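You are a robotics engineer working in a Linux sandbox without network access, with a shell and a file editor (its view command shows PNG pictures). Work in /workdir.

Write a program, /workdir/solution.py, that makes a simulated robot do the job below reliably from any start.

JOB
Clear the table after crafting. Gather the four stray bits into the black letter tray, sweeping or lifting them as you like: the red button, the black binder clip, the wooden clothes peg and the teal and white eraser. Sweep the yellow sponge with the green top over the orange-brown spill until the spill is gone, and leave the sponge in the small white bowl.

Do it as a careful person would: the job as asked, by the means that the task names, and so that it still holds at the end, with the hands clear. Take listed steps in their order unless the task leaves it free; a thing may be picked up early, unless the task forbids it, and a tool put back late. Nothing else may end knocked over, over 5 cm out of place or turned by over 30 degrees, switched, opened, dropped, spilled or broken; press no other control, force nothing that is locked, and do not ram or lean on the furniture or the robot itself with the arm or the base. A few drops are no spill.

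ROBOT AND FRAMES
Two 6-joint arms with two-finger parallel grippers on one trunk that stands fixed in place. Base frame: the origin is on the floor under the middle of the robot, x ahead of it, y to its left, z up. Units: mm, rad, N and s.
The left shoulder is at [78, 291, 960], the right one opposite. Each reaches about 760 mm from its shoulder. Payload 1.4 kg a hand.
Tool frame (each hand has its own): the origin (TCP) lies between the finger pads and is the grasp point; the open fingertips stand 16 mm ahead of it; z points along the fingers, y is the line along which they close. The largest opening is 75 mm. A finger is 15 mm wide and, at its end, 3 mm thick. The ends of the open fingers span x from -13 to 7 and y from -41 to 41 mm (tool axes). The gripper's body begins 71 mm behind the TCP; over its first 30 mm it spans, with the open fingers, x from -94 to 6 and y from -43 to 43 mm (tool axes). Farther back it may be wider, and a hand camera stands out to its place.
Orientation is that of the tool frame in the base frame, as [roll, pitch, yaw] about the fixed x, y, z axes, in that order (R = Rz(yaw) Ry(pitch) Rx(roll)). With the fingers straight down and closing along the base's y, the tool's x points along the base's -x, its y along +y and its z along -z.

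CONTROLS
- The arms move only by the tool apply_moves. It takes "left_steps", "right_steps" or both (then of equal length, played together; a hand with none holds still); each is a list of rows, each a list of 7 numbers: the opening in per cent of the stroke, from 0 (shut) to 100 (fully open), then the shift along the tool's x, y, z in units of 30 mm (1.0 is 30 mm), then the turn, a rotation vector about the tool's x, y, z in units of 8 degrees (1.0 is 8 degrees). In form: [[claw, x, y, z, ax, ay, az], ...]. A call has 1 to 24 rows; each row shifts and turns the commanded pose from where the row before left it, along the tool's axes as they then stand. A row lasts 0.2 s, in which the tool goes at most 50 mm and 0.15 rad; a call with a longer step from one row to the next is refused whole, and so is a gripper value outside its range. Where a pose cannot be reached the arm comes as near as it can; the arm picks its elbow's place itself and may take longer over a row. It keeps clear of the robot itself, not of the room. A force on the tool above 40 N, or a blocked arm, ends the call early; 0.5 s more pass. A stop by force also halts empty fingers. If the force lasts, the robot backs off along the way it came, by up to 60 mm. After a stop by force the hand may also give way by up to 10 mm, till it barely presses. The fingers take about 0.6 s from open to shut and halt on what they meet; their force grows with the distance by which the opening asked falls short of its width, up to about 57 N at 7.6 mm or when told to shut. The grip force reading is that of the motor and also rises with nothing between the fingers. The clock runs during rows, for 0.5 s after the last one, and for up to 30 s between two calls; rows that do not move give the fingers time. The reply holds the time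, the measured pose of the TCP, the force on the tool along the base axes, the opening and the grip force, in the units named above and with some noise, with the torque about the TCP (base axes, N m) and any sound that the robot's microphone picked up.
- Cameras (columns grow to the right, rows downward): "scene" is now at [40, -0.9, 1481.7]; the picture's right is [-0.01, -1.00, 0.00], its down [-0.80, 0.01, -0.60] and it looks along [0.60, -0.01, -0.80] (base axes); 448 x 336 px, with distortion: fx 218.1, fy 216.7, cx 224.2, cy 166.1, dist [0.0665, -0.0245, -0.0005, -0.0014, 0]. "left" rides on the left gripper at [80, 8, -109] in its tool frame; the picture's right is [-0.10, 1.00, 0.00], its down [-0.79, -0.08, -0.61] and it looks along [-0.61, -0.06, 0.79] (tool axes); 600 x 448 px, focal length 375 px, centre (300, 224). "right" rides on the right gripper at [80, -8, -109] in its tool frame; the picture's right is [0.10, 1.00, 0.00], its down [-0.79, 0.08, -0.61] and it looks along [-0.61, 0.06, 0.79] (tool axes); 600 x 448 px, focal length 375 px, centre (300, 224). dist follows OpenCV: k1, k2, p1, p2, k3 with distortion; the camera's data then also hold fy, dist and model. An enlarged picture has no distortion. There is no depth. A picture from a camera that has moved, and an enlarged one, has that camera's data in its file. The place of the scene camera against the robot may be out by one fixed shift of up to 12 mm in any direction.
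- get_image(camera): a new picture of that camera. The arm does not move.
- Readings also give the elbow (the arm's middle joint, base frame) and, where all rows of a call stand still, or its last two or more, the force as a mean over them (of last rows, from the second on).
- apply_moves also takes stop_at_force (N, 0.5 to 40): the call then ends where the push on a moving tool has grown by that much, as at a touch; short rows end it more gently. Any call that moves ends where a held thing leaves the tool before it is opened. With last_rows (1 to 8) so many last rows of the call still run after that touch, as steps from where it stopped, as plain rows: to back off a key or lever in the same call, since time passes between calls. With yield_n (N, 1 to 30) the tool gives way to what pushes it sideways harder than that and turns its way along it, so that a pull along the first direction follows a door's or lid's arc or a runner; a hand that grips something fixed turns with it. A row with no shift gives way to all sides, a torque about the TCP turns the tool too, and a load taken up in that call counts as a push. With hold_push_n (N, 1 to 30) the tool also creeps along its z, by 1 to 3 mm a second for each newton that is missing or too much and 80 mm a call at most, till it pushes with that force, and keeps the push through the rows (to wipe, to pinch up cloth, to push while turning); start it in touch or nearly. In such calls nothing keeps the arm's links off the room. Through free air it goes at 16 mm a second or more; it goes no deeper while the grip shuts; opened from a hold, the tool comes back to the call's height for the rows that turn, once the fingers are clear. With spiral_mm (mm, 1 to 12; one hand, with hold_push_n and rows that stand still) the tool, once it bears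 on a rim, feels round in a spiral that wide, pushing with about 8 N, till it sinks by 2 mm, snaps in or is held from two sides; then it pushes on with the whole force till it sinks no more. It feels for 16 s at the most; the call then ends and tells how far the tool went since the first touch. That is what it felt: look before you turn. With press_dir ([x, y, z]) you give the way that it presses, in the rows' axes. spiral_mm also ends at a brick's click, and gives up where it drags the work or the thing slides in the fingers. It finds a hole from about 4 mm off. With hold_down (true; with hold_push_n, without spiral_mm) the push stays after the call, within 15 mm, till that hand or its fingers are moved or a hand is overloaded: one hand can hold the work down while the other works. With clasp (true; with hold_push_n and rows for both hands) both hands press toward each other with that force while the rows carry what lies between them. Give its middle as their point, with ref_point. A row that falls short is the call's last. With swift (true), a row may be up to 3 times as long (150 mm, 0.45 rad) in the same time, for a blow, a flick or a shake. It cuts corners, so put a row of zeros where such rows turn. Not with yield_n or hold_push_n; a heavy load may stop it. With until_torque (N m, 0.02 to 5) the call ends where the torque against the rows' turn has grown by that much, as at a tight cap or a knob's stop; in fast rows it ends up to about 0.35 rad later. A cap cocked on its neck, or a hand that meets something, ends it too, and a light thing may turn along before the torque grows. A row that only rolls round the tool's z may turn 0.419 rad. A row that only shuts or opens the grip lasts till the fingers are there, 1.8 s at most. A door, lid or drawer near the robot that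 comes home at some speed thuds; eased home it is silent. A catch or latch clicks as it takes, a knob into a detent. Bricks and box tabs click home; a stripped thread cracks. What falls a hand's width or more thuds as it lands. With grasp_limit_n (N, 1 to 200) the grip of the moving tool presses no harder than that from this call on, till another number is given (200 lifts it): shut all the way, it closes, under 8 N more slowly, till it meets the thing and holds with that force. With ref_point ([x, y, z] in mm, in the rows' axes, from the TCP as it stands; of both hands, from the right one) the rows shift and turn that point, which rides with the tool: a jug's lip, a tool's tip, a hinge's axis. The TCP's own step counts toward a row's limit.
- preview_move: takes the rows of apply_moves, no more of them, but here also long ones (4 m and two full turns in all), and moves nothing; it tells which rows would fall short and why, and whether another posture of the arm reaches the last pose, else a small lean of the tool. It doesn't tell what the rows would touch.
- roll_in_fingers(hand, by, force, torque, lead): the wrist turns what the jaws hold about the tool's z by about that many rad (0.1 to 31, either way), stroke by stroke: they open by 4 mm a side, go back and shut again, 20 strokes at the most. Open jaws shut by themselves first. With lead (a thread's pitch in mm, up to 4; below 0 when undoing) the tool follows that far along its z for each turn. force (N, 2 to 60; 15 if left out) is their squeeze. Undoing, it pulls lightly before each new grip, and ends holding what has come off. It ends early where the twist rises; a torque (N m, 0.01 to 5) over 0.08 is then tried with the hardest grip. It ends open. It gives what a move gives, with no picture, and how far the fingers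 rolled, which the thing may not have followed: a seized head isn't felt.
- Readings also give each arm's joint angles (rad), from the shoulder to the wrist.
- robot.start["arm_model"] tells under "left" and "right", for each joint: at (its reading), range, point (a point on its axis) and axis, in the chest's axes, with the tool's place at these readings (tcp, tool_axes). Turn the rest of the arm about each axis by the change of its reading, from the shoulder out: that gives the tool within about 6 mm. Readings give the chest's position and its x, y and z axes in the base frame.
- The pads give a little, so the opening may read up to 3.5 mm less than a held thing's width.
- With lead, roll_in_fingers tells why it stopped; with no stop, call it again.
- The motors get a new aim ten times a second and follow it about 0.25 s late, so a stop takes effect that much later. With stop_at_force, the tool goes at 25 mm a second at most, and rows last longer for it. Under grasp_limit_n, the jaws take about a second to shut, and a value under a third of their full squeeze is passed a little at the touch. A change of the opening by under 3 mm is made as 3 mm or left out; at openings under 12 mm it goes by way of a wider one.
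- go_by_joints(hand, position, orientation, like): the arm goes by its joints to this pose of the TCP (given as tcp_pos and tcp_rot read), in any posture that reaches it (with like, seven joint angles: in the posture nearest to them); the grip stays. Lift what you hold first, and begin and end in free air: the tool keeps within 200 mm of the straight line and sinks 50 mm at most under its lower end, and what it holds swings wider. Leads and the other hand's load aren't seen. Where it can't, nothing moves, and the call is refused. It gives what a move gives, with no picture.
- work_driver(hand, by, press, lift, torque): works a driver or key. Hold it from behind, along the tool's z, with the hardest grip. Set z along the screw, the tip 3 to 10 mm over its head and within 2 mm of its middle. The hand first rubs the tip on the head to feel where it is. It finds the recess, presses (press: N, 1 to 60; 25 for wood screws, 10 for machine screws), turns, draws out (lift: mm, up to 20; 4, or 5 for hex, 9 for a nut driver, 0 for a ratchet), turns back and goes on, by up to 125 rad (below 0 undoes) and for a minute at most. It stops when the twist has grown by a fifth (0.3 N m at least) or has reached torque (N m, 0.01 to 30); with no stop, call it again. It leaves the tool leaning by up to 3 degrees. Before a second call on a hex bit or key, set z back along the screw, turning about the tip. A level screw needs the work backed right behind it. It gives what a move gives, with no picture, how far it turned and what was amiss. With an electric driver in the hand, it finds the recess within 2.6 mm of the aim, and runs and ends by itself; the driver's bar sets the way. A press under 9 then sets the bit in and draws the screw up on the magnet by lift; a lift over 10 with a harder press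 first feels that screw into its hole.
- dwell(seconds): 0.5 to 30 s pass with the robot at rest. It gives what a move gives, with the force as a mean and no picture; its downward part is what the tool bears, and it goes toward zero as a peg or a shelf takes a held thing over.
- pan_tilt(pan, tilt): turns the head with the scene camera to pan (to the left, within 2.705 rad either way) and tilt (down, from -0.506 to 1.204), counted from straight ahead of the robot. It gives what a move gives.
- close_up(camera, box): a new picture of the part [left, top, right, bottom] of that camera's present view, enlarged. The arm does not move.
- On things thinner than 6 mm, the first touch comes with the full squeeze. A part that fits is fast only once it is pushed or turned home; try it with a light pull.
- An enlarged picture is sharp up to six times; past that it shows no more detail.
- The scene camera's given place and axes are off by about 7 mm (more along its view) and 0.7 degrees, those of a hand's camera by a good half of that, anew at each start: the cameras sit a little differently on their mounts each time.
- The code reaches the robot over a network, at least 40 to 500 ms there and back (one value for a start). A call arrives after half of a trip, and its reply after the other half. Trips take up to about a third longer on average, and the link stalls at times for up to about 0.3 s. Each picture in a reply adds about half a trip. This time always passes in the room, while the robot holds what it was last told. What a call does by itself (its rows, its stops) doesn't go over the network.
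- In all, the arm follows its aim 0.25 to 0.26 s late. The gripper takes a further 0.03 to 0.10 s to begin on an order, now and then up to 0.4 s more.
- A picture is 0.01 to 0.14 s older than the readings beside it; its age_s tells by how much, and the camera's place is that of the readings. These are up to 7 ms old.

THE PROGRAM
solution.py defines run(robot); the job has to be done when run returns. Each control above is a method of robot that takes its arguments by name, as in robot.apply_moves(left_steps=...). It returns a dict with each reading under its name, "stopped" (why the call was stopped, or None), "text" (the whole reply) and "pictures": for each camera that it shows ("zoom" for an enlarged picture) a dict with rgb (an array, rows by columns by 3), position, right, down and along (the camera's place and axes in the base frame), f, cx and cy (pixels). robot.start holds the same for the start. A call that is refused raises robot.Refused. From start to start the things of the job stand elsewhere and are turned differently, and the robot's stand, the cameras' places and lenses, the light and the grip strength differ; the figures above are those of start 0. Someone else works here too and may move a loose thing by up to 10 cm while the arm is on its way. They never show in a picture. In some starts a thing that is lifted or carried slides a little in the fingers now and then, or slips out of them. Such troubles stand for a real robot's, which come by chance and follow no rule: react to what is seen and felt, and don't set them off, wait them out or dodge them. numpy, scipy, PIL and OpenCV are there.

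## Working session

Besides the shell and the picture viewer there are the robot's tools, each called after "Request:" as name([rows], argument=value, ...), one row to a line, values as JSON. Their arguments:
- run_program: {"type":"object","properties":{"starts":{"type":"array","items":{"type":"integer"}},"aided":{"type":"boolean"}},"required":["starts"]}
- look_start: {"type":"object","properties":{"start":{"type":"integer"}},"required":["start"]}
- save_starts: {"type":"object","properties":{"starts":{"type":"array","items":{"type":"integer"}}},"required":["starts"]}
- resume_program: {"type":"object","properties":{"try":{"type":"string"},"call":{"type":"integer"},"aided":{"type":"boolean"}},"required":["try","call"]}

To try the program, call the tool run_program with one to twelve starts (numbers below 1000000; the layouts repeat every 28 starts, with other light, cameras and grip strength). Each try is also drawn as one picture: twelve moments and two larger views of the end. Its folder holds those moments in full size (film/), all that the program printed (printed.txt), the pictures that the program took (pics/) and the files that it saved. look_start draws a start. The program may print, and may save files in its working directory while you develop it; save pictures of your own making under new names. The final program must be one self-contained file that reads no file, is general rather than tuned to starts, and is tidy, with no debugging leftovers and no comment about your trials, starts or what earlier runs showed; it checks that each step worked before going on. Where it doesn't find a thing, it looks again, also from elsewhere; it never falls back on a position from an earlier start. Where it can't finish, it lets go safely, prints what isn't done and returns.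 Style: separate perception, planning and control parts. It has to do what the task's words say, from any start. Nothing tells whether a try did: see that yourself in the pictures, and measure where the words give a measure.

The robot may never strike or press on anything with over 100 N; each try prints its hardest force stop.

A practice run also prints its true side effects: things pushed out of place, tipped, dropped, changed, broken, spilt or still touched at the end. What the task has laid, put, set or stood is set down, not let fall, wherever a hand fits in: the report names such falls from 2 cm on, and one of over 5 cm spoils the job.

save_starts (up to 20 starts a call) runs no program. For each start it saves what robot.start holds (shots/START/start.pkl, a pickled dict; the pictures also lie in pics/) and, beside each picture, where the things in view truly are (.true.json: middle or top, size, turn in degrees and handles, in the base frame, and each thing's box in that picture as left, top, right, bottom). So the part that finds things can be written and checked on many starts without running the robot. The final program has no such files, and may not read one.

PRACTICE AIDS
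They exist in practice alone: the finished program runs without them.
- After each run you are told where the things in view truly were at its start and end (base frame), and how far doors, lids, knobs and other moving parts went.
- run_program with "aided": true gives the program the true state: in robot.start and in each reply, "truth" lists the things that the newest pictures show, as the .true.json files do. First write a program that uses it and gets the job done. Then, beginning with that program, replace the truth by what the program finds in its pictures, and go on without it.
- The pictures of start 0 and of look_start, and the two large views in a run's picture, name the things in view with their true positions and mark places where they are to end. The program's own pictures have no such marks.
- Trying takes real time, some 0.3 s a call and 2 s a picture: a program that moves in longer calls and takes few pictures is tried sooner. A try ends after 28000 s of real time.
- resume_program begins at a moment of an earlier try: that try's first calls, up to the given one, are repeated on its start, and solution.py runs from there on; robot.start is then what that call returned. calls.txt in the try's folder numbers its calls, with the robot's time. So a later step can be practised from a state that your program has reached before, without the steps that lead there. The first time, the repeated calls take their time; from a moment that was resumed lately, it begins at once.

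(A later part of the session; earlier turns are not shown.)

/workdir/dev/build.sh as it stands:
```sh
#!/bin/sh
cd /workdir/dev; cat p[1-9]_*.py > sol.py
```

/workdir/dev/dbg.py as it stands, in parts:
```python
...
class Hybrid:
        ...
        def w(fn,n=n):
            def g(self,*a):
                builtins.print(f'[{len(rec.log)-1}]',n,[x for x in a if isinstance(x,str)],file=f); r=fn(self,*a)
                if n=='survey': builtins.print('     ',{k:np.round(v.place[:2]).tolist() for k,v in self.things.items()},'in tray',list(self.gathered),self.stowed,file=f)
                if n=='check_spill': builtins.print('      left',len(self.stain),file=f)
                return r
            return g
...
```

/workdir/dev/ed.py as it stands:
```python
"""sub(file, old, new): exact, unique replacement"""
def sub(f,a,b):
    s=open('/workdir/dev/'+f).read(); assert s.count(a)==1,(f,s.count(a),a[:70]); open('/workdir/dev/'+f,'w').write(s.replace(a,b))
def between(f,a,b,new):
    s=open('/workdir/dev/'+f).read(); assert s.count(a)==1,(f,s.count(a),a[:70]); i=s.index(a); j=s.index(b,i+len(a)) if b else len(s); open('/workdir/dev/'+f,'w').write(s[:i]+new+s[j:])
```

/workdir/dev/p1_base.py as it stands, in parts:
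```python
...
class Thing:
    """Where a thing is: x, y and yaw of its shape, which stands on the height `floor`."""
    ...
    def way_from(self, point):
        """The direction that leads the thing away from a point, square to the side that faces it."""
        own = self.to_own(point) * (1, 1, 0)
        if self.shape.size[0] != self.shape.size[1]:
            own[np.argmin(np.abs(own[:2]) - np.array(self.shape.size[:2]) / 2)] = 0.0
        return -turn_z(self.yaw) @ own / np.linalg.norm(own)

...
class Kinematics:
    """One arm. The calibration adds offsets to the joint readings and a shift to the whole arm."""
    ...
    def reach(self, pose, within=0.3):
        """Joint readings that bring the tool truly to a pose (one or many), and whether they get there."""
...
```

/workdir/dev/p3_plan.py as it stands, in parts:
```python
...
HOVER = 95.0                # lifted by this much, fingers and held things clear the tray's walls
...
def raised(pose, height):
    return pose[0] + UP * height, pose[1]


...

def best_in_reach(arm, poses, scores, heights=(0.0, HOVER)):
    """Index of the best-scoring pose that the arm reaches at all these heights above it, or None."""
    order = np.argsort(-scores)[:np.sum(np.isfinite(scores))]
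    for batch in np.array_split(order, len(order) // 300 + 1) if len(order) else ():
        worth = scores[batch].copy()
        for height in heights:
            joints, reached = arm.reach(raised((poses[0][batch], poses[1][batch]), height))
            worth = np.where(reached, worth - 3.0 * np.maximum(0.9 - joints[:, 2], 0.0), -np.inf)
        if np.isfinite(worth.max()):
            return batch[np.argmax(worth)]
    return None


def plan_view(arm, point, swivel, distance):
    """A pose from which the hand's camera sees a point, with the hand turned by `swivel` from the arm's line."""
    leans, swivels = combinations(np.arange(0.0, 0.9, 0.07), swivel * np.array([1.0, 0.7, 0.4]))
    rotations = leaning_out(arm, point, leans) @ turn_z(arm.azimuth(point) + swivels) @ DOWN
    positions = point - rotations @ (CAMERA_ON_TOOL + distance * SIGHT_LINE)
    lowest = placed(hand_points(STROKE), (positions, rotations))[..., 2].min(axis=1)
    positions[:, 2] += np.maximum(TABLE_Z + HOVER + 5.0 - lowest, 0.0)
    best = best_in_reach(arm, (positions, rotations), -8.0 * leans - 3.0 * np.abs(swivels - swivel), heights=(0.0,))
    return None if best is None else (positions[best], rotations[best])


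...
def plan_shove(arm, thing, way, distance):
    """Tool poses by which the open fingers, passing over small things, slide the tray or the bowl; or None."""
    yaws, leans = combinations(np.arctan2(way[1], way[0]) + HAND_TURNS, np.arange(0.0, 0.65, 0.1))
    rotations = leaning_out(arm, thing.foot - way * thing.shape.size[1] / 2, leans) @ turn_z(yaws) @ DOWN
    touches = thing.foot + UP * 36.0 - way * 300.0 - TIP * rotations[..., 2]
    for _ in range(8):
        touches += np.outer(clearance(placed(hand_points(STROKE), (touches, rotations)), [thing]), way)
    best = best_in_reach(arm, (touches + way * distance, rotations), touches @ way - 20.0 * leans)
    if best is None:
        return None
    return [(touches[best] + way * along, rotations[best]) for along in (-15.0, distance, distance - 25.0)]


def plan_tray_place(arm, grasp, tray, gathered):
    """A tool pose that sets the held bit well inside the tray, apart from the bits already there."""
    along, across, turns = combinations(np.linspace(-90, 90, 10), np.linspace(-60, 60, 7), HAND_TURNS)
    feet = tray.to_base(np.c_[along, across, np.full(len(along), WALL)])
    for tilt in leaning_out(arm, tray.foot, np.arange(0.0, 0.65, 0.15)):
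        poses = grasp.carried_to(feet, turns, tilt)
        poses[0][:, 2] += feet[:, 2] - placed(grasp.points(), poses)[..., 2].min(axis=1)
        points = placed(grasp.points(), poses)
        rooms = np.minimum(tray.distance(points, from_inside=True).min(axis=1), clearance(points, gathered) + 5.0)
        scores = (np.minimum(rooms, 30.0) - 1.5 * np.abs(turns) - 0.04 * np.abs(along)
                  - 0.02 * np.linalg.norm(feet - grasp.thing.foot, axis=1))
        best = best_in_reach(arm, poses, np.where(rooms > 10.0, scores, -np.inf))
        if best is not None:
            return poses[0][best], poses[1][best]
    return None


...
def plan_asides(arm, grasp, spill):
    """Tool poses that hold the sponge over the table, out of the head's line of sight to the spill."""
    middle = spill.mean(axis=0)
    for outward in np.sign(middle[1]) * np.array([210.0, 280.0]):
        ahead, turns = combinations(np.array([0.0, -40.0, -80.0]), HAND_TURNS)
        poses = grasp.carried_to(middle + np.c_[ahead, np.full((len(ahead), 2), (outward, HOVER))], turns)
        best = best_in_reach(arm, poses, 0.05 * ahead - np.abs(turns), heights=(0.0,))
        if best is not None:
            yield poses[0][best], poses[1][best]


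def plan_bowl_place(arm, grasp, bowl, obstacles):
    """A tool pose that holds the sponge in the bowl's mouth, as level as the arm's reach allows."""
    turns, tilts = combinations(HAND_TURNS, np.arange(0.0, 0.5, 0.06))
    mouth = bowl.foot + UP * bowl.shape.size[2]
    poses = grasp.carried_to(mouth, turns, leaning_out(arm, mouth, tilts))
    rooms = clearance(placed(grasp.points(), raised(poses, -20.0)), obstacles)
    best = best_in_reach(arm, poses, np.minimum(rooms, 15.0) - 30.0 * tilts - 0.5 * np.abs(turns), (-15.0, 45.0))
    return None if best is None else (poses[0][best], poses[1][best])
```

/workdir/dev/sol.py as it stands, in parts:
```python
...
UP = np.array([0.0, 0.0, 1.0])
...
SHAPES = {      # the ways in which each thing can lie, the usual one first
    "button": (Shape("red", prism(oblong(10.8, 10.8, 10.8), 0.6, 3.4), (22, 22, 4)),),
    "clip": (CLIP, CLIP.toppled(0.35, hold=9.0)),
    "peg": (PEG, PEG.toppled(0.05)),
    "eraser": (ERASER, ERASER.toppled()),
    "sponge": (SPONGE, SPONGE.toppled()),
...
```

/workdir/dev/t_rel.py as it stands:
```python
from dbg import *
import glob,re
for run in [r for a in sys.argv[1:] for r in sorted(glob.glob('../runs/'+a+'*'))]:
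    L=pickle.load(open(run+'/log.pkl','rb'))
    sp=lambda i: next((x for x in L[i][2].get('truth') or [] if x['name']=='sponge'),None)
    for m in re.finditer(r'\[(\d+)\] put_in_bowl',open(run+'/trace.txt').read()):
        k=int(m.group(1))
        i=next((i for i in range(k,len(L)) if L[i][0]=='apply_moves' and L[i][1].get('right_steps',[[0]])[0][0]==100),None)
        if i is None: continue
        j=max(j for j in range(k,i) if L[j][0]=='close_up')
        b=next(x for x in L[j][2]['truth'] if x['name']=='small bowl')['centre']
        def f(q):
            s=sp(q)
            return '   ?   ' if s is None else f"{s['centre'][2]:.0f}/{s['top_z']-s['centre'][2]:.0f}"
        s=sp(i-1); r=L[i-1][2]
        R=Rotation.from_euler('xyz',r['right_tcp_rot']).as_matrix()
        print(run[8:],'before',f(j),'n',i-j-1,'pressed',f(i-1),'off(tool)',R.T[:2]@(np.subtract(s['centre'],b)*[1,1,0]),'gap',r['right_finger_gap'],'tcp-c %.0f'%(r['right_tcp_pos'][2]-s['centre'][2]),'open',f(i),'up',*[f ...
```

Request:
run_program(starts=[26,7,25,12,24,9], aided=true)

```text
start 26: the program ran to its end; ended at 391 s after 233 calls; force stops 0; side effects: tray was pushed out of place; picture: runs/028_start26/film.png
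truly, at the start (base frame, mm): button middle [446.0, 181.0, 762.0], turned 163.0 degrees; letter tray middle [440.0, -50.0, 792.0], turned -90.0 degrees; binder clip middle [432.0, 86.0, 772.0], turned 176.0 degrees; clothes peg middle [501.0, 292.0, 765.0], turned -36.0 degrees; eraser middle [309.0, 291.0, 766.0], turned 97.0 degrees; sponge middle [326.0, -458.0, 776.0]; small bowl middle [518.0, -472.0, 783.0], turned -117.0 degrees; clothes peg jaw middle [509.0, 297.0, 765.0], turned to -0.0 degrees (shut 0.0, open 22.0); binder clip jaw middle [425.0, 76.0, 772.0], turned to -0.0 degrees (shut 0.0, open 40.0)
truly, at the end (base frame, mm): button middle [446.0, 181.0, 762.0], turned 163.0 degrees; letter tray middle [412.0, -125.0, 792.0], turned -104.0 degrees; clothes peg middle [501.0, 292.0, 765.0], turned -36.0 degrees; eraser middle [309.0, 291.0, 766.0], turned 97.0 degrees; sponge middle [523.0, -474.0, 821.0]; small bowl middle [518.0, -472.0, 783.0], turned -117.0 degrees
truly, parts that move: clothes peg jaw turns from 0 (shut) to 22 (open) degrees: -0 at the start, -0 to -0 on the way, -0 at the end; binder clip jaw turns from 0 (shut) to 40 (open) degrees: -0 at the start, -0 to -0 on the way, -0 at the end; glue gun switch slides from 0 (shut) to 8 (open) mm: 0 at the start, 0 to 0 on the way, 0 at the end; loaded glue stick slides from 0 (shut) to 50 (open) mm: 0 at the start, 0 to 0 on the way, 0 at the end; glue gun trigger slides from 0 (shut) to 12 (open) mm: -0 at the start, -0 to -0 on the way, -0 at the end
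[67] before [444.6 -50.7   0. ] gap 55.796926907120934
[82] moved [ 425.2 -137.1    3. ] gap -29.981501247446843
[106] wiping [433.4 -74.5   6.1] gap 33.15993544717736 {'tray': array([10.6, 67.1,  0. ]), 'bowl': array([0., 0., 0.])}
[233] end [ 415.7 -124.9    2.9]

start 7: the program ran to its end; ended at 397 s after 235 calls; force stops 0; side effects: tray was pushed out of place; picture: runs/028_start7/film.png
truly, at the start (base frame, mm): button middle [451.0, 211.0, 762.0], turned 39.0 degrees; letter tray middle [520.0, 71.0, 792.0], turned 89.0 degrees; binder clip middle [570.0, 256.0, 772.0], turned 10.0 degrees; clothes peg middle [513.0, 353.0, 765.0], turned -106.0 degrees; eraser middle [433.0, 257.0, 766.0], turned 131.0 degrees; sponge middle [451.0, -369.0, 776.0]; small bowl middle [608.0, -346.0, 783.0], turned 151.0 degrees; clothes peg jaw middle [520.0, 346.0, 765.0], turned to -0.0 degrees (shut 0.0, open 22.0)
truly, at the end (base frame, mm): button middle [451.0, 211.0, 762.0], turned 39.0 degrees; letter tray middle [524.0, 8.0, 792.0], turned 90.0 degrees; binder clip middle [570.0, 256.0, 772.0], turned 10.0 degrees; clothes peg middle [513.0, 353.0, 765.0], turned -106.0 degrees; eraser middle [433.0, 257.0, 766.0], turned 131.0 degrees; sponge middle [603.0, -342.0, 814.0]; small bowl middle [608.0, -346.0, 783.0], turned 151.0 degrees; clothes peg jaw middle [520.0, 346.0, 765.0], turned to -0.0 degrees (shut 0.0, open 22.0)
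truly, parts that move: clothes peg jaw turns from 0 (shut) to 22 (open) degrees: -0 at the start, -0 to -0 on the way, -0 at the end; binder clip jaw turns from 0 (shut) to 40 (open) degrees: -0 at the start, -0 to -0 on the way, -0 at the end; glue gun switch slides from 0 (shut) to 8 (open) mm: 0 at the start, 0 to 0 on the way, 0 at the end; loaded glue stick slides from 0 (shut) to 50 (open) mm: 0 at the start, 0 to 0 on the way, 0 at the end; glue gun trigger slides from 0 (shut) to 12 (open) mm: -0 at the start, -0 to -0 on the way, -0 at the end
[70] before [519.5  78.7   3.1] gap 74.48136464305333
[84] moved [518.7   4.1   3.1] gap -0.13783059004468612
[110] wiping [519.9  43.3   3.1] gap 39.227693497067605 {'tray': array([ 0.3, 38.1,  0. ]), 'bowl': array([0., 0., 0.])}
[235] end [522.7  15.2   3.1]

start 25: the program ran to its end; ended at 402 s after 208 calls; force stops 0; side effects: none; picture: runs/028_start25/film.png
truly, at the start (base frame, mm): button middle [390.0, 193.0, 762.0], turned 138.0 degrees; letter tray middle [495.0, 10.0, 792.0], turned 77.0 degrees; binder clip middle [437.0, 252.0, 772.0], turned -38.0 degrees; clothes peg middle [570.0, 302.0, 765.0], turned 8.0 degrees; eraser middle [370.0, 292.0, 766.0], turned -92.0 degrees; sponge middle [423.0, -356.0, 776.0]; small bowl middle [591.0, -398.0, 783.0], turned 91.0 degrees; binder clip jaw middle [448.0, 257.0, 772.0], turned to -0.0 degrees (shut 0.0, open 40.0); clothes peg jaw middle [573.0, 311.0, 765.0], turned to -0.0 degrees (shut 0.0, open 22.0)
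truly, at the end (base frame, mm): button middle [390.0, 193.0, 762.0], turned 138.0 degrees; letter tray middle [488.0, -30.0, 792.0], turned 81.0 degrees; binder clip middle [437.0, 252.0, 772.0], turned -38.0 degrees; clothes peg middle [570.0, 302.0, 765.0], turned 8.0 degrees; eraser middle [370.0, 292.0, 766.0], turned -92.0 degrees; sponge middle [598.0, -397.0, 809.0]; small bowl middle [591.0, -398.0, 783.0], turned 91.0 degrees; binder clip jaw middle [448.0, 257.0, 772.0], turned to -0.0 degrees (shut 0.0, open 40.0)
truly, parts that move: binder clip jaw turns from 0 (shut) to 40 (open) degrees: -0 at the start, -0 to -0 on the way, -0 at the end; clothes peg jaw turns from 0 (shut) to 22 (open) degrees: -0 at the start, -0 to -0 on the way, -0 at the end; glue gun switch slides from 0 (shut) to 8 (open) mm: 0 at the start, 0 to 0 on the way, 0 at the end; loaded glue stick slides from 0 (shut) to 50 (open) mm: 0 at the start, 0 to 0 on the way, 0 at the end; glue gun trigger slides from 0 (shut) to 12 (open) mm: -0 at the start, -0 to -0 on the way, -0 at the end
[69] before [501.9   7.9   2.9] gap 70.7273558603211
[83] moved [493.  -43.8   2.9] gap 18.351806734483972
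[108] wiping [497.9 -32.1   3. ] gap 30.658704421896402 {'tray': array([ 3.9, 19.3,  0. ]), 'bowl': array([0., 0., 0.])}
[208] end [493.2 -31.6   3. ]

start 12: the program ran to its end; ended at 173 s after 73 calls; force stops 0; side effects: none; picture: runs/028_start12/film.png
truly, at the start (base frame, mm): button middle [384.0, 258.0, 762.0], turned -129.0 degrees; letter tray middle [490.0, 50.0, 792.0], turned -90.0 degrees; binder clip middle [495.0, 290.0, 772.0], turned 30.0 degrees; clothes peg middle [503.0, 232.0, 765.0], turned 150.0 degrees; eraser middle [481.0, 349.0, 766.0], turned 89.0 degrees; sponge middle [479.0, -386.0, 776.0]; small bowl middle [560.0, -270.0, 783.0], turned -90.0 degrees; clothes peg jaw middle [495.0, 227.0, 765.0], turned to -0.0 degrees (shut 0.0, open 22.0); binder clip jaw middle [495.0, 302.0, 772.0], turned to -0.0 degrees (shut 0.0, open 40.0)
truly, at the end (base frame, mm): letter tray middle [490.0, 50.0, 792.0], turned -90.0 degrees; eraser middle [481.0, 349.0, 766.0], turned 89.0 degrees; sponge middle [479.0, -386.0, 776.0]; small bowl middle [560.0, -270.0, 783.0], turned -90.0 degrees
truly, parts that move: clothes peg jaw turns from 0 (shut) to 22 (open) degrees: -0 at the start, -0 to -0 on the way, -0 at the end; binder clip jaw turns from 0 (shut) to 40 (open) degrees: -0 at the start, -0 to -0 on the way, -0 at the end; glue gun switch slides from 0 (shut) to 8 (open) mm: 0 at the start, 0 to 0 on the way, 0 at the end; loaded glue stick slides from 0 (shut) to 50 (open) mm: 0 at the start, 0 to 0 on the way, 0 at the end; glue gun trigger slides from 0 (shut) to 12 (open) mm: -0 at the start, -0 to -0 on the way, -0 at the end
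[73] before [ 553.3 -276.6    2.6] gap 75.10563146167806
[73] Giving up: a pose is out of reach.
[73] Not done: the button is not in the tray.
[73] Not done: the clip is not in the tray.
[73] Not done: the peg is not in the tray.
[73] Not done: the eraser is not in the tray.
[73] Not done: the spill is not gone.
[73] Not done: the sponge is not in the bowl.

start 24: the program ran to its end; ended at 133 s after 71 calls; force stops 0; side effects: none; picture: runs/028_start24/film.png
truly, at the start (base frame, mm): button middle [511.0, 199.0, 762.0], turned 118.0 degrees; letter tray middle [490.0, -50.0, 792.0], turned -90.0 degrees; binder clip middle [488.0, 164.0, 772.0], turned 131.0 degrees; clothes peg middle [553.0, 98.0, 765.0], turned 154.0 degrees; eraser middle [399.0, 144.0, 766.0], turned -136.0 degrees; sponge middle [396.0, -512.0, 776.0]; small bowl middle [573.0, -285.0, 783.0], turned 89.0 degrees; binder clip jaw middle [476.0, 162.0, 772.0], turned to -0.0 degrees (shut 0.0, open 40.0); clothes peg jaw middle [545.0, 92.0, 765.0], turned to -0.0 degrees (shut 0.0, open 22.0)
truly, at the end (base frame, mm): button middle [511.0, 199.0, 762.0], turned 118.0 degrees; letter tray middle [490.0, -50.0, 792.0], turned -90.0 degrees; binder clip middle [488.0, 164.0, 772.0], turned 131.0 degrees; clothes peg middle [553.0, 98.0, 765.0], turned 154.0 degrees; eraser middle [399.0, 144.0, 766.0], turned -136.0 degrees; sponge middle [396.0, -512.0, 776.0]; small bowl middle [573.0, -285.0, 783.0], turned 89.0 degrees
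truly, parts that move: binder clip jaw turns from 0 (shut) to 40 (open) degrees: -0 at the start, -0 to -0 on the way, -0 at the end; clothes peg jaw turns from 0 (shut) to 22 (open) degrees: -0 at the start, -0 to -0 on the way, -0 at the end; glue gun switch slides from 0 (shut) to 8 (open) mm: 0 at the start, 0 to 0 on the way, 0 at the end; glue gun trigger slides from 0 (shut) to 12 (open) mm: -0 at the start, -0 to -0 on the way, -0 at the end; loaded glue stick slides from 0 (shut) to 50 (open) mm: 0 at the start, 0 to 0 on the way, 0 at the end
[71] before [ 567.1 -290.1    0.9] gap 35.1862198284432
[71] Giving up: a pose is out of reach.
[71] Not done: the button is not in the tray.
[71] Not done: the clip is not in the tray.
[71] Not done: the peg is not in the tray.
[71] Not done: the eraser is not in the tray.
[71] Not done: the spill is not gone.
[71] Not done: the sponge is not in the bowl.

start 9: the program ran to its end; ended at 125 s after 72 calls; force stops 0; side effects: none; picture: runs/028_start9/film.png
truly, at the start (base frame, mm): button middle [390.0, 301.0, 762.0], turned -4.0 degrees; letter tray middle [503.0, 60.0, 792.0], turned 96.0 degrees; binder clip middle [372.0, 236.0, 772.0], turned 12.0 degrees; clothes peg middle [525.0, 248.0, 765.0], turned -140.0 degrees; eraser middle [479.0, 339.0, 766.0], turned -144.0 degrees; sponge middle [419.0, -393.0, 776.0]; small bowl middle [574.0, -304.0, 783.0], turned 67.0 degrees; binder clip jaw middle [376.0, 247.0, 772.0], turned to -0.0 degrees (shut 0.0, open 40.0)
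truly, at the end (base frame, mm): button middle [390.0, 301.0, 762.0], turned -4.0 degrees; letter tray middle [503.0, 60.0, 792.0], turned 96.0 degrees; clothes peg middle [525.0, 248.0, 765.0], turned -140.0 degrees; eraser middle [479.0, 339.0, 766.0], turned -144.0 degrees; sponge middle [419.0, -393.0, 776.0]; small bowl middle [574.0, -304.0, 783.0], turned 67.0 degrees; binder clip jaw middle [376.0, 247.0, 772.0], turned to -0.0 degrees (shut 0.0, open 40.0)
truly, parts that move: binder clip jaw turns from 0 (shut) to 40 (open) degrees: -0 at the start, -0 to -0 on the way, -0 at the end; clothes peg jaw turns from 0 (shut) to 22 (open) degrees: -0 at the start, -0 to -0 on the way, -0 at the end; glue gun switch slides from 0 (shut) to 8 (open) mm: 0 at the start, 0 to 0 on the way, 0 at the end; loaded glue stick slides from 0 (shut) to 50 (open) mm: 0 at the start, 0 to 0 on the way, 0 at the end; glue gun trigger slides from 0 (shut) to 12 (open) mm: -0 at the start, -0 to -0 on the way, -0 at the end
[72] before [ 577.5 -308.6    0.6] gap 98.97337046829296
[72] Giving up: a pose is out of reach.
[72] Not done: the button is not in the tray.
[72] Not done: the clip is not in the tray.
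[72] Not done: the peg is not in the tray.
[72] Not done: the eraser is not in the tray.
[72] Not done: the spill is not gone.
[72] Not done: the sponge is not in the bowl.
```

```bash
cd /workdir/dev; python - <<'E'
from ed import *
sub('p3_plan.py','''def best_in_reach(arm, poses, scores, heights=(0.0, HOVER)):
    """Index of the best-scoring pose that the arm reaches at all these heights above it, or None."""''','''def best_in_reach(arm, poses, scores, shifts=(UP * HOVER,)):
    """Index of the best-scoring pose that the arm reaches, also when it is shifted in these ways; or None."""''')
sub('p3_plan.py','''        for height in heights:
            joints, reached = arm.reach(raised((poses[0][batch], poses[1][batch]), height))
''','''        for shift in (0.0, *shifts):
            joints, reached = arm.reach((poses[0][batch] + shift, poses[1][batch]))
''')
sub('p3_plan.py','np.abs(swivels - swivel), heights=(0.0,))','np.abs(swivels - swivel), shifts=())')
sub('p3_plan.py','np.abs(turns), heights=(0.0,))','np.abs(turns), shifts=())')
sub('p3_plan.py','''    best = best_in_reach(arm, poses, np.minimum(rooms, 15.0) - 30.0 * tilts - 0.5 * np.abs(turns), (-15.0, 45.0))
''','''    scores = np.minimum(rooms, 15.0) - 30.0 * tilts - 0.5 * np.abs(turns)
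    best = best_in_reach(arm, poses, scores, shifts=(UP * -15.0, UP * 45.0))
''')
between('p3_plan.py','''    best = best_in_reach(arm, (touches + way * distance''','''

def plan_tray_place''','''    path = np.outer((-15.0, distance, distance - 25.0), way)
    best = best_in_reach(arm, (touches, rotations), touches @ way - 20.0 * leans, shifts=(*path, path[0] + UP * 60.0))
    return None if best is None else [(touches[best] + shift, rotations[best]) for shift in path]
''')
E
sh build.sh; python t_rel.py 028; python - <<'E'
from dbg import *
import pickle
for s in (12,24,9):
    st=pickle.load(open(f'../shots/{s}/start.pkl','rb')); arm=Kinematics(st,'right')
    b={12:(560,-270),24:(573,-285),9:(574,-304)}[s]; sp={12:(432,-165),24:(456,-256),9:(460,-159)}[s]
    bowl=Thing('bowl',SHAPES['bowl'][0],np.r_[b,0.]); w=bowl.way_from(np.r_[sp,760.])
    for way,t in ((-w,bowl),(w,replace(bowl,place=bowl.place-np.r_[w[:2]*90,0]))):
        p=plan_shove(arm,t,way,80.)
        print(s,way.round(2),None if p is None else (p[0][0]-t.foot,'x.way %.2f y.way %.2f z.way %.2f'%tuple(way@p[0][1])))
E
```

```text
028_start25 before 827/18 n 6 pressed 810/25 off(tool) [-8.9 -2.8] gap 44.2 tcp-c 10 open 809/32 up 809/32 809/32 809/32
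028_start26 before 831/16 n 6 pressed 813/22 off(tool) [-0.1  4.5] gap 51.2 tcp-c 4 open 821/17 up 821/17 821/17 821/17
028_start7 before 958/31 n 12 pressed 814/20 off(tool) [0. 0.] gap 44.1 tcp-c 13 open 814/25 up 814/25 814/25 814/25
12 [-0.8  0.6 -0. ] (array([ 44. , -41.2,  50.7]), 'x.way 0.95 y.way 0.04 z.way -0.30')
12 [ 0.8 -0.6  0. ] (array([-43.7,  26.1,  49.2]), 'x.way -0.73 y.way 0.61 z.way 0.31')
24 [-1.   0.2 -0. ] (array([ 58.1, -16.3,  50. ]), 'x.way 0.88 y.way 0.03 z.way -0.46')
24 [ 1.  -0.2  0. ] (array([-50. ,   9. ,  49.2]), 'x.way -0.48 y.way 0.71 z.way 0.53')
9 [-0.6  0.8 -0. ] (array([ 33.8, -50.3,  50.7]), 'x.way 0.96 y.way 0.04 z.way -0.27')
9 [ 0.6 -0.8  0. ] (array([-38.7,  37.8,  50. ]), 'x.way 0.87 y.way -0.45 z.way 0.19')
```

Request:
run_program(starts=[12,24,9], aided=true)

```text
start 12: the program ran to its end; ended at 501 s after 238 calls; force stops 0; side effects: bead bowl was pushed out of place; picture: runs/029_start12/film.png
truly, at the start (base frame, mm): button middle [384.0, 258.0, 762.0], turned -129.0 degrees; letter tray middle [490.0, 50.0, 792.0], turned -90.0 degrees; binder clip middle [495.0, 290.0, 772.0], turned 30.0 degrees; clothes peg middle [503.0, 232.0, 765.0], turned 150.0 degrees; eraser middle [481.0, 349.0, 766.0], turned 89.0 degrees; sponge middle [479.0, -386.0, 776.0]; small bowl middle [560.0, -270.0, 783.0], turned -90.0 degrees; clothes peg jaw middle [495.0, 227.0, 765.0], turned to -0.0 degrees (shut 0.0, open 22.0); binder clip jaw middle [495.0, 302.0, 772.0], turned to -0.0 degrees (shut 0.0, open 40.0)
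truly, at the end (base frame, mm): letter tray middle [490.0, 50.0, 792.0], turned -90.0 degrees; eraser middle [481.0, 349.0, 766.0], turned 89.0 degrees; sponge middle [481.0, -209.0, 809.0]; small bowl middle [482.0, -217.0, 783.0], turned -71.0 degrees
truly, parts that move: clothes peg jaw turns from 0 (shut) to 22 (open) degrees: -0 at the start, -0 to -0 on the way, -0 at the end; binder clip jaw turns from 0 (shut) to 40 (open) degrees: -0 at the start, -0 to -0 on the way, -0 at the end; glue gun switch slides from 0 (shut) to 8 (open) mm: 0 at the start, 0 to 0 on the way, 0 at the end; loaded glue stick slides from 0 (shut) to 50 (open) mm: 0 at the start, 0 to 0 on the way, 0 at the end; glue gun trigger slides from 0 (shut) to 12 (open) mm: -0 at the start, -0 to -0 on the way, -0 at the end
[72] before [ 553.2 -276.8    0. ] gap 75.16703220038113
[88] moved [ 477.4 -213.3    5.3] gap -23.5314696497498
[166] Setback: the sponge is nowhere to be seen.
[238] end [ 473.8 -224.1    6.1]
[238] Not done: the spill is not gone.

start 24: the program ran to its end; ended at 688 s after 402 calls; force stops 0; side effects: none; picture: runs/029_start24/film.png
truly, at the start (base frame, mm): button middle [511.0, 199.0, 762.0], turned 118.0 degrees; letter tray middle [490.0, -50.0, 792.0], turned -90.0 degrees; binder clip middle [488.0, 164.0, 772.0], turned 131.0 degrees; clothes peg middle [553.0, 98.0, 765.0], turned 154.0 degrees; eraser middle [399.0, 144.0, 766.0], turned -136.0 degrees; sponge middle [396.0, -512.0, 776.0]; small bowl middle [573.0, -285.0, 783.0], turned 89.0 degrees; binder clip jaw middle [476.0, 162.0, 772.0], turned to -0.0 degrees (shut 0.0, open 40.0); clothes peg jaw middle [545.0, 92.0, 765.0], turned to -0.0 degrees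 (shut 0.0, open 22.0)
truly, at the end (base frame, mm): button middle [511.0, 199.0, 762.0], turned 118.0 degrees; letter tray middle [490.0, -50.0, 792.0], turned -90.0 degrees; binder clip middle [488.0, 164.0, 772.0], turned 131.0 degrees; clothes peg middle [553.0, 98.0, 765.0], turned 154.0 degrees; eraser middle [399.0, 144.0, 766.0], turned -136.0 degrees; sponge middle [548.0, -257.0, 818.0]; small bowl middle [547.0, -256.0, 783.0], turned 102.0 degrees
truly, parts that move: binder clip jaw turns from 0 (shut) to 40 (open) degrees: -0 at the start, -0 to -0 on the way, -0 at the end; clothes peg jaw turns from 0 (shut) to 22 (open) degrees: -0 at the start, -0 to -0 on the way, -0 at the end; glue gun switch slides from 0 (shut) to 8 (open) mm: 0 at the start, 0 to 0 on the way, 0 at the end; glue gun trigger slides from 0 (shut) to 12 (open) mm: -0 at the start, -0 to -0 on the way, -0 at the end; loaded glue stick slides from 0 (shut) to 50 (open) mm: 0 at the start, 0 to 0 on the way, 0 at the end
[72] before [ 570.  -291.7    1.4] gap 37.99856409072247
[89] moved [ 516.1 -274.1    0.1] gap -17.967954881280015
[169] wiping [ 589.7 -273.1    4. ] gap 54.446735572908025 {'tray': array([0., 0., 0.]), 'bowl': array([ 57.1, -15.3,   0. ])}
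[213] Setback: the sponge has landed on top of something.
[249] wiping [ 588.2 -273.1    4. ] gap 52.95442524457914 {'tray': array([0., 0., 0.]), 'bowl': array([ 57.1, -15.3,   0. ])}
[255] Setback: the sponge has landed on top of something.
[286] wiping [ 588.2 -273.1    4. ] gap 52.95442524457914 {'tray': array([0., 0., 0.]), 'bowl': array([ 57.1, -15.3,   0. ])}
[292] Setback: the sponge has landed on top of something.
[327] wiping [ 588.2 -273.1    4. ] gap 52.95442524457914 {'tray': array([0., 0., 0.]), 'bowl': array([ 57.1, -15.3,   0. ])}
[334] Setback: the sponge has landed on top of something.
[366] wiping [ 589.7 -274.6    4. ] gap 54.607548757587665 {'tray': array([0., 0., 0.]), 'bowl': array([ 57.1, -15.3,   0. ])}
[372] Setback: the sponge has landed on top of something.
[402] end [ 541.7 -262.6    4. ]
[402] Not done: the spill is not gone.

start 9: the program ran to its end; ended at 432 s after 302 calls; force stops 0; side effects: bead bowl was pushed out of place; picture: runs/029_start9/film.png
truly, at the start (base frame, mm): button middle [390.0, 301.0, 762.0], turned -4.0 degrees; letter tray middle [503.0, 60.0, 792.0], turned 96.0 degrees; binder clip middle [372.0, 236.0, 772.0], turned 12.0 degrees; clothes peg middle [525.0, 248.0, 765.0], turned -140.0 degrees; eraser middle [479.0, 339.0, 766.0], turned -144.0 degrees; sponge middle [419.0, -393.0, 776.0]; small bowl middle [574.0, -304.0, 783.0], turned 67.0 degrees; binder clip jaw middle [376.0, 247.0, 772.0], turned to -0.0 degrees (shut 0.0, open 40.0)
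truly, at the end (base frame, mm): button middle [390.0, 301.0, 762.0], turned -4.0 degrees; letter tray middle [503.0, 60.0, 792.0], turned 96.0 degrees; clothes peg middle [525.0, 248.0, 765.0], turned -140.0 degrees; eraser middle [479.0, 339.0, 766.0], turned -144.0 degrees; sponge middle [519.0, -243.0, 809.0]; small bowl middle [524.0, -248.0, 783.0], turned 71.0 degrees; binder clip jaw middle [376.0, 247.0, 772.0], turned to -0.0 degrees (shut 0.0, open 40.0)
truly, parts that move: binder clip jaw turns from 0 (shut) to 40 (open) degrees: -0 at the start, -0 to -0 on the way, -0 at the end; clothes peg jaw turns from 0 (shut) to 22 (open) degrees: -0 at the start, -0 to -0 on the way, -0 at the end; glue gun switch slides from 0 (shut) to 8 (open) mm: 0 at the start, 0 to 0 on the way, 0 at the end; loaded glue stick slides from 0 (shut) to 50 (open) mm: 0 at the start, 0 to 0 on the way, 0 at the end; glue gun trigger slides from 0 (shut) to 12 (open) mm: -0 at the start, -0 to -0 on the way, -0 at the end
[73] before [ 574.4 -306.4    0.1] gap 95.10852498440076
[89] moved [ 510.2 -229.     0.3] gap -5.467897265744455
[165] Setback: the sponge is nowhere to be seen.
[200] Setback: the sponge is nowhere to be seen.
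[233] Setback: the sponge is nowhere to be seen.
[265] Setback: the sponge is nowhere to be seen.
[298] Setback: the sponge is nowhere to be seen.
[302] end [ 524.9 -250.     0. ]
[302] Not done: the spill is not gone.
```

```bash
cd /workdir/dev; sed -n '/moved/,$p' ../runs/029_start24/trace.txt | cut -c1-190 | head -70; echo ======; sed -n '/moved/,$p' ../runs/029_start12/trace.txt | cut -c1-190 | head -60
```

```text
[89] moved [ 516.1 -274.1    0.1] gap -17.967954881280015
[89] use_sponge []
  open_to t=168.4 tipz 70.4  F [-0.1, -0.7, 1.4] gap 75.0 grip 0.0 
[100] survey []
      {'tray': [490.0, -54.0], 'bowl': [551.0, -273.0], 'button': [511.0, 200.0], 'clip': [483.0, 157.0], 'peg': [550.0, 94.0], 'eraser': [399.0, 145.0], 'sponge': [389.0, -519.0]} in tray [
  open_to t=193.0 tipz 104.7  F [-2.8, 0.4, 1.2] gap 75.0 grip 0.0 
  settle t=198.6 tipz 42.1 err(tool) [-0.2  0.5 -0.2] rot [-0.1  0.1  0.4] F [-1.3, -0.1, 1.6] gap 75.0 grip 0.0 
  shut t=204.1 tipz 7.3  F [-2.5, 1.9, 2.0] gap 51.5 grip 6.8 
[115] put_in_bowl []
  settle t=218.1 tipz 63.0 err(tool) [0.3 0.7 0.3] rot [-0.1 -0.   0.2] F [-3.4, -0.9, -1.2] gap 51.2 grip 5.9 
  touch_down t=225.7 tipz 40.8  F [-5.6, -0.7, 3.8] gap 51.5 grip 5.7 
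  open_to t=227.3 tipz 43.6  F [-2.3, 0.0, 0.4] gap 75.0 grip 0.0 
  shut t=235.9 tipz 98.5  F [-0.2, 0.6, -1.0] gap 24.1 grip 0.0 
  open_to t=237.2 tipz 98.1  F [-1.4, 0.9, -1.0] gap 75.0 grip 0.0 
[134] survey []
      {'tray': [490.0, -53.0], 'bowl': [548.0, -273.0], 'button': [511.0, 200.0], 'clip': [483.0, 158.0], 'peg': [551.0, 92.0], 'eraser': [399.0, 145.0], 'sponge': [563.0, -273.0]} in tray [
[137] use_sponge []
  open_to t=248.3 tipz 76.7  F [1.1, -0.7, 2.7] gap 75.0 grip 0.1 
[147] survey []
      {'tray': [490.0, -54.0], 'bowl': [590.0, -273.0], 'button': [511.0, 200.0], 'clip': [483.0, 158.0], 'peg': [550.0, 94.0], 'eraser': [399.0, 145.0], 'sponge': [596.0, -276.0]} in tray [
  open_to t=271.9 tipz 146.5  F [-4.8, 1.3, -1.3] gap 75.0 grip 0.1 
  open_to t=275.1 tipz 147.7  F [-6.7, 1.5, -1.5] gap 75.0 grip 0.1 
  settle t=285.4 tipz 83.8 err(tool) [1.5 0.1 0.7] rot [-0.   0.4 -0.1] F [-11.8, -0.3, -1.3] gap 75.0 grip 0.1 
  shut t=293.1 tipz 55.4  F [-3.0, 0.1, -0.3] gap 26.9 grip 5.9 
[169] wiping [ 589.7 -273.1    4. ] gap 54.446735572908025 {'tray': array([0., 0., 0.]), 'bowl': array([ 57.1, -15.3,   0. ])}
[169] wipe []
  touch_down t=309.5 tipz 28.9  F [-2.3, -0.6, 3.8] gap 24.1 grip 6.6 
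  touch_down t=324.5 tipz 29.0  F [-0.7, -0.4, 4.8] gap 24.1 grip 6.8 
  touch_down t=338.0 tipz 29.7  F [-0.5, -0.9, 4.5] gap 24.1 grip 6.5 
  touch_down t=351.5 tipz 29.5  F [-1.4, 0.7, 3.5] gap 24.1 grip 6.6 
  touch_down t=365.2 tipz 30.3  F [-0.7, -0.6, 3.1] gap 24.1 grip 6.2 
[213] Setback: the sponge has landed on top of something.
  touch_down t=379.4 tipz 44.2  F [-3.3, 0.1, 3.8] gap 24.1 grip 6.8 
  open_to t=381.1 tipz 43.9  F [2.3, 0.3, 1.3] gap 74.5 grip 0.0 
[226] survey []
      {'tray': [490.0, -54.0], 'bowl': [588.0, -273.0], 'button': [511.0, 200.0], 'clip': [483.0, 158.0], 'peg': [550.0, 93.0], 'eraser': [399.0, 145.0], 'sponge': [594.0, -277.0]} in tray [
[229] use_sponge []
  open_to t=396.7 tipz 144.0  F [-6.3, -0.3, -1.5] gap 74.5 grip 0.0 
  open_to t=401.4 tipz 145.8  F [5.9, 0.4, 0.6] gap 74.5 grip 0.0 
  settle t=409.1 tipz 112.8 err(tool) [ 0.5 -0.6  0.2] rot [ 0.1 -0.2 -0. ] F [3.1, -0.5, 2.9] gap 74.5 grip 0.1 
  settle t=412.2 tipz 113.3 err(tool) [-0.6  0.8 -0.1] rot [ 0.1  0.1 -0.3] F [0.6, -0.5, 1.6] gap 74.5 grip 0.0 
  shut t=420.7 tipz 51.0  F [-6.3, 0.4, 0.1] gap 26.9 grip 5.7 
[249] wiping [ 588.2 -273.1    4. ] gap 52.95442524457914 {'tray': array([0., 0., 0.]), 'bowl': array([ 57.1, -15.3,   0. ])}
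[249] wipe []
  touch_down t=435.0 tipz 26.8  F [-0.8, 0.9, 5.1] gap 24.4 grip 7.5 
[255] Setback: the sponge has landed on top of something.
  touch_down t=449.7 tipz 43.4  F [-1.4, -0.9, 4.4] gap 24.4 grip 7.5 
  open_to t=451.4 tipz 41.7  F [0.2, 0.1, 0.4] gap 74.8 grip 0.1 
[268] survey []
      {'tray': [490.0, -54.0], 'bowl': [588.0, -273.0], 'button': [511.0, 200.0], 'clip': [483.0, 157.0], 'peg': [550.0, 94.0], 'eraser': [399.0, 145.0], 'sponge': [579.0, -270.0]} in tray [
[271] use_sponge []
  open_to t=466.1 tipz 152.7  F [-4.9, 0.1, -1.4] gap 74.8 grip 0.2 
  open_to t=469.2 tipz 143.6  F [1.7, -0.1, 1.4] gap 74.8 grip 0.2 
  settle t=476.1 tipz 112.2 err(tool) [0.4 0.4 0.9] rot [-0.3  0.   0.1] F [-6.3, -0.1, -1.6] gap 74.8 grip 0.0 
  shut t=484.6 tipz 55.3  F [-2.9, 0.0, 0.8] gap 25.5 grip 6.0 
[286] wiping [ 588.2 -273.1    4. ] gap 52.95442524457914 {'tray': array([0., 0., 0.]), 'bowl': array([ 57.1, -15.3,   0. ])}
[286] wipe []
  touch_down t=498.6 tipz 31.9  F [-0.1, -0.5, 4.1] gap 25.5 grip 5.8 
[292] Setback: the sponge has landed on top of something.
  touch_down t=515.8 tipz 47.6  F [0.5, -0.5, 4.1] gap 25.5 grip 6.0 
  open_to t=517.5 tipz 46.7  F [-4.1, 0.0, 0.7] gap 75.0 grip 0.0 
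[307] survey []
      {'tray': [490.0, -54.0], 'bowl': [588.0, -273.0], 'button': [511.0, 200.0], 'clip': [483.0, 158.0], 'peg': [550.0, 94.0], 'eraser': [399.0, 145.0], 'sponge': [593.0, -277.0]} in tray [
[310] use_sponge []
  open_to t=532.2 tipz 148.2  F [-5.2, 0.4, -1.8] gap 75.0 grip 0.0 
  open_to t=535.9 tipz 146.3  F [2.5, -0.7, 2.0] gap 75.0 grip 0.1 
  settle t=546.8 tipz 117.0 err(tool) [-2.4 -1.9 -3.7] rot [ 0.6 -0.4 -0.1] F [1.9, -0.2, 0.8] gap 75.0 grip 0.1 
  shut t=555.0 tipz 52.0  F [-2.3, -0.4, 0.7] gap 26.3 grip 6.3 
[327] wiping [ 588.2 -273.1    4. ] gap 52.95442524457914 {'tray': array([0., 0., 0.]), 'bowl': array([ 57.1, -15.3,   0. ])}
[327] wipe []
======
[88] moved [ 477.4 -213.3    5.3] gap -23.5314696497498
[88] use_sponge []
  open_to t=217.3 tipz 90.7  F [-3.4, -2.1, 0.0] gap 75.0 grip 0.0 
[100] survey []
      {'tray': [483.0, 47.0], 'bowl': [507.0, -247.0], 'button': [374.0, 256.0], 'clip': [479.0, 294.0], 'peg': [491.0, 227.0], 'eraser': [473.0, 349.0], 'sponge': [471.0, -393.0]} in tray [
  open_to t=248.9 tipz 105.2  F [-1.6, -0.3, 0.3] gap 75.0 grip 0.0 
  settle t=258.2 tipz 42.6 err(tool) [ 0.4 -0.2 -0.7] rot [ 0.2 -0.2  0. ] F [-2.2, 0.1, 0.4] gap 75.0 grip 0.0 
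  shut t=265.7 tipz 8.5  F [-0.9, -0.9, 0.7] gap 49.8 grip 5.8 
[116] put_in_bowl []
  settle t=283.5 tipz 62.1 err(tool) [ 0.2 -0.6  2.4] rot [ 0.3 -0.2  0.2] F [-0.8, -1.1, 0.1] gap 45.1 grip 6.7 
  touch_down t=293.7 tipz 44.9  F [-0.9, -0.8, 3.8] gap 45.1 grip 6.3 
  open_to t=295.1 tipz 40.2  F [0.1, -0.8, 1.8] gap 75.0 grip 0.1 
  shut t=305.4 tipz 99.4  F [-2.0, 0.0, -0.7] gap 24.1 grip 0.0 
  open_to t=307.0 tipz 99.4  F [-0.9, -0.2, -1.6] gap 74.8 grip 0.0 
[136] survey []
      {'tray': [483.0, 47.0], 'bowl': [504.0, -249.0], 'button': [374.0, 256.0], 'clip': [479.0, 294.0], 'peg': [492.0, 227.0], 'eraser': [473.0, 349.0]} in tray [] True
[139] use_sponge []
[139] search ['sponge']
[166] Setback: the sponge is nowhere to be seen.
[167] survey []
      {'tray': [483.0, 47.0], 'bowl': [504.0, -248.0], 'button': [374.0, 256.0], 'clip': [479.0, 293.0], 'peg': [491.0, 227.0], 'eraser': [473.0, 349.0]} in tray [] True
[170] use_sponge []
[170] search ['sponge']
  open_to t=408.6 tipz 146.2  F [-3.1, -0.4, -0.4] gap 74.8 grip 0.0 
  open_to t=414.3 tipz 146.3  F [0.7, -0.7, -0.7] gap 74.8 grip 0.1 
  settle t=421.0 tipz 85.2 err(tool) [-0.9  0.6 -0.2] rot [-0.1 -0.  -0.4] F [-0.9, -1.1, 1.7] gap 74.8 grip 0.1 
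  shut t=429.6 tipz 49.2  F [0.0, -0.6, 1.0] gap 39.5 grip 5.5 
[204] put_in_bowl []
  settle t=439.8 tipz 61.3 err(tool) [-0.5 -0.9  1. ] rot [ 0.1 -0.3 -0. ] F [-1.0, -0.5, 1.1] gap 36.4 grip 5.7 
  touch_down t=448.1 tipz 46.7  F [-0.2, -0.5, 4.7] gap 36.4 grip 5.4 
  open_to t=449.4 tipz 39.0  F [-0.5, -1.1, 1.7] gap 75.0 grip 0.0 
  shut t=460.1 tipz 97.5  F [2.5, -0.6, -0.6] gap 24.1 grip 0.0 
  open_to t=461.6 tipz 96.7  F [2.9, 1.0, -0.6] gap 75.0 grip 0.1 
[220] survey []
      {'tray': [483.0, 47.0], 'bowl': [505.0, -248.0], 'button': [374.0, 256.0], 'clip': [479.0, 293.0], 'peg': [491.0, 227.0], 'eraser': [473.0, 349.0], 'sponge': [500.0, -232.0]} in tray [
  open_to t=477.3 tipz 93.1  F [-1.2, -0.2, 0.8] gap 75.0 grip 0.0 
[235] survey []
      {'tray': [483.0, 47.0], 'bowl': [474.0, -224.0], 'button': [374.0, 256.0], 'clip': [479.0, 294.0], 'peg': [492.0, 227.0], 'eraser': [473.0, 349.0]} in tray [] True
[238] end [ 473.8 -224.1    6.1]
[238] Not done: the spill is not gone.
```

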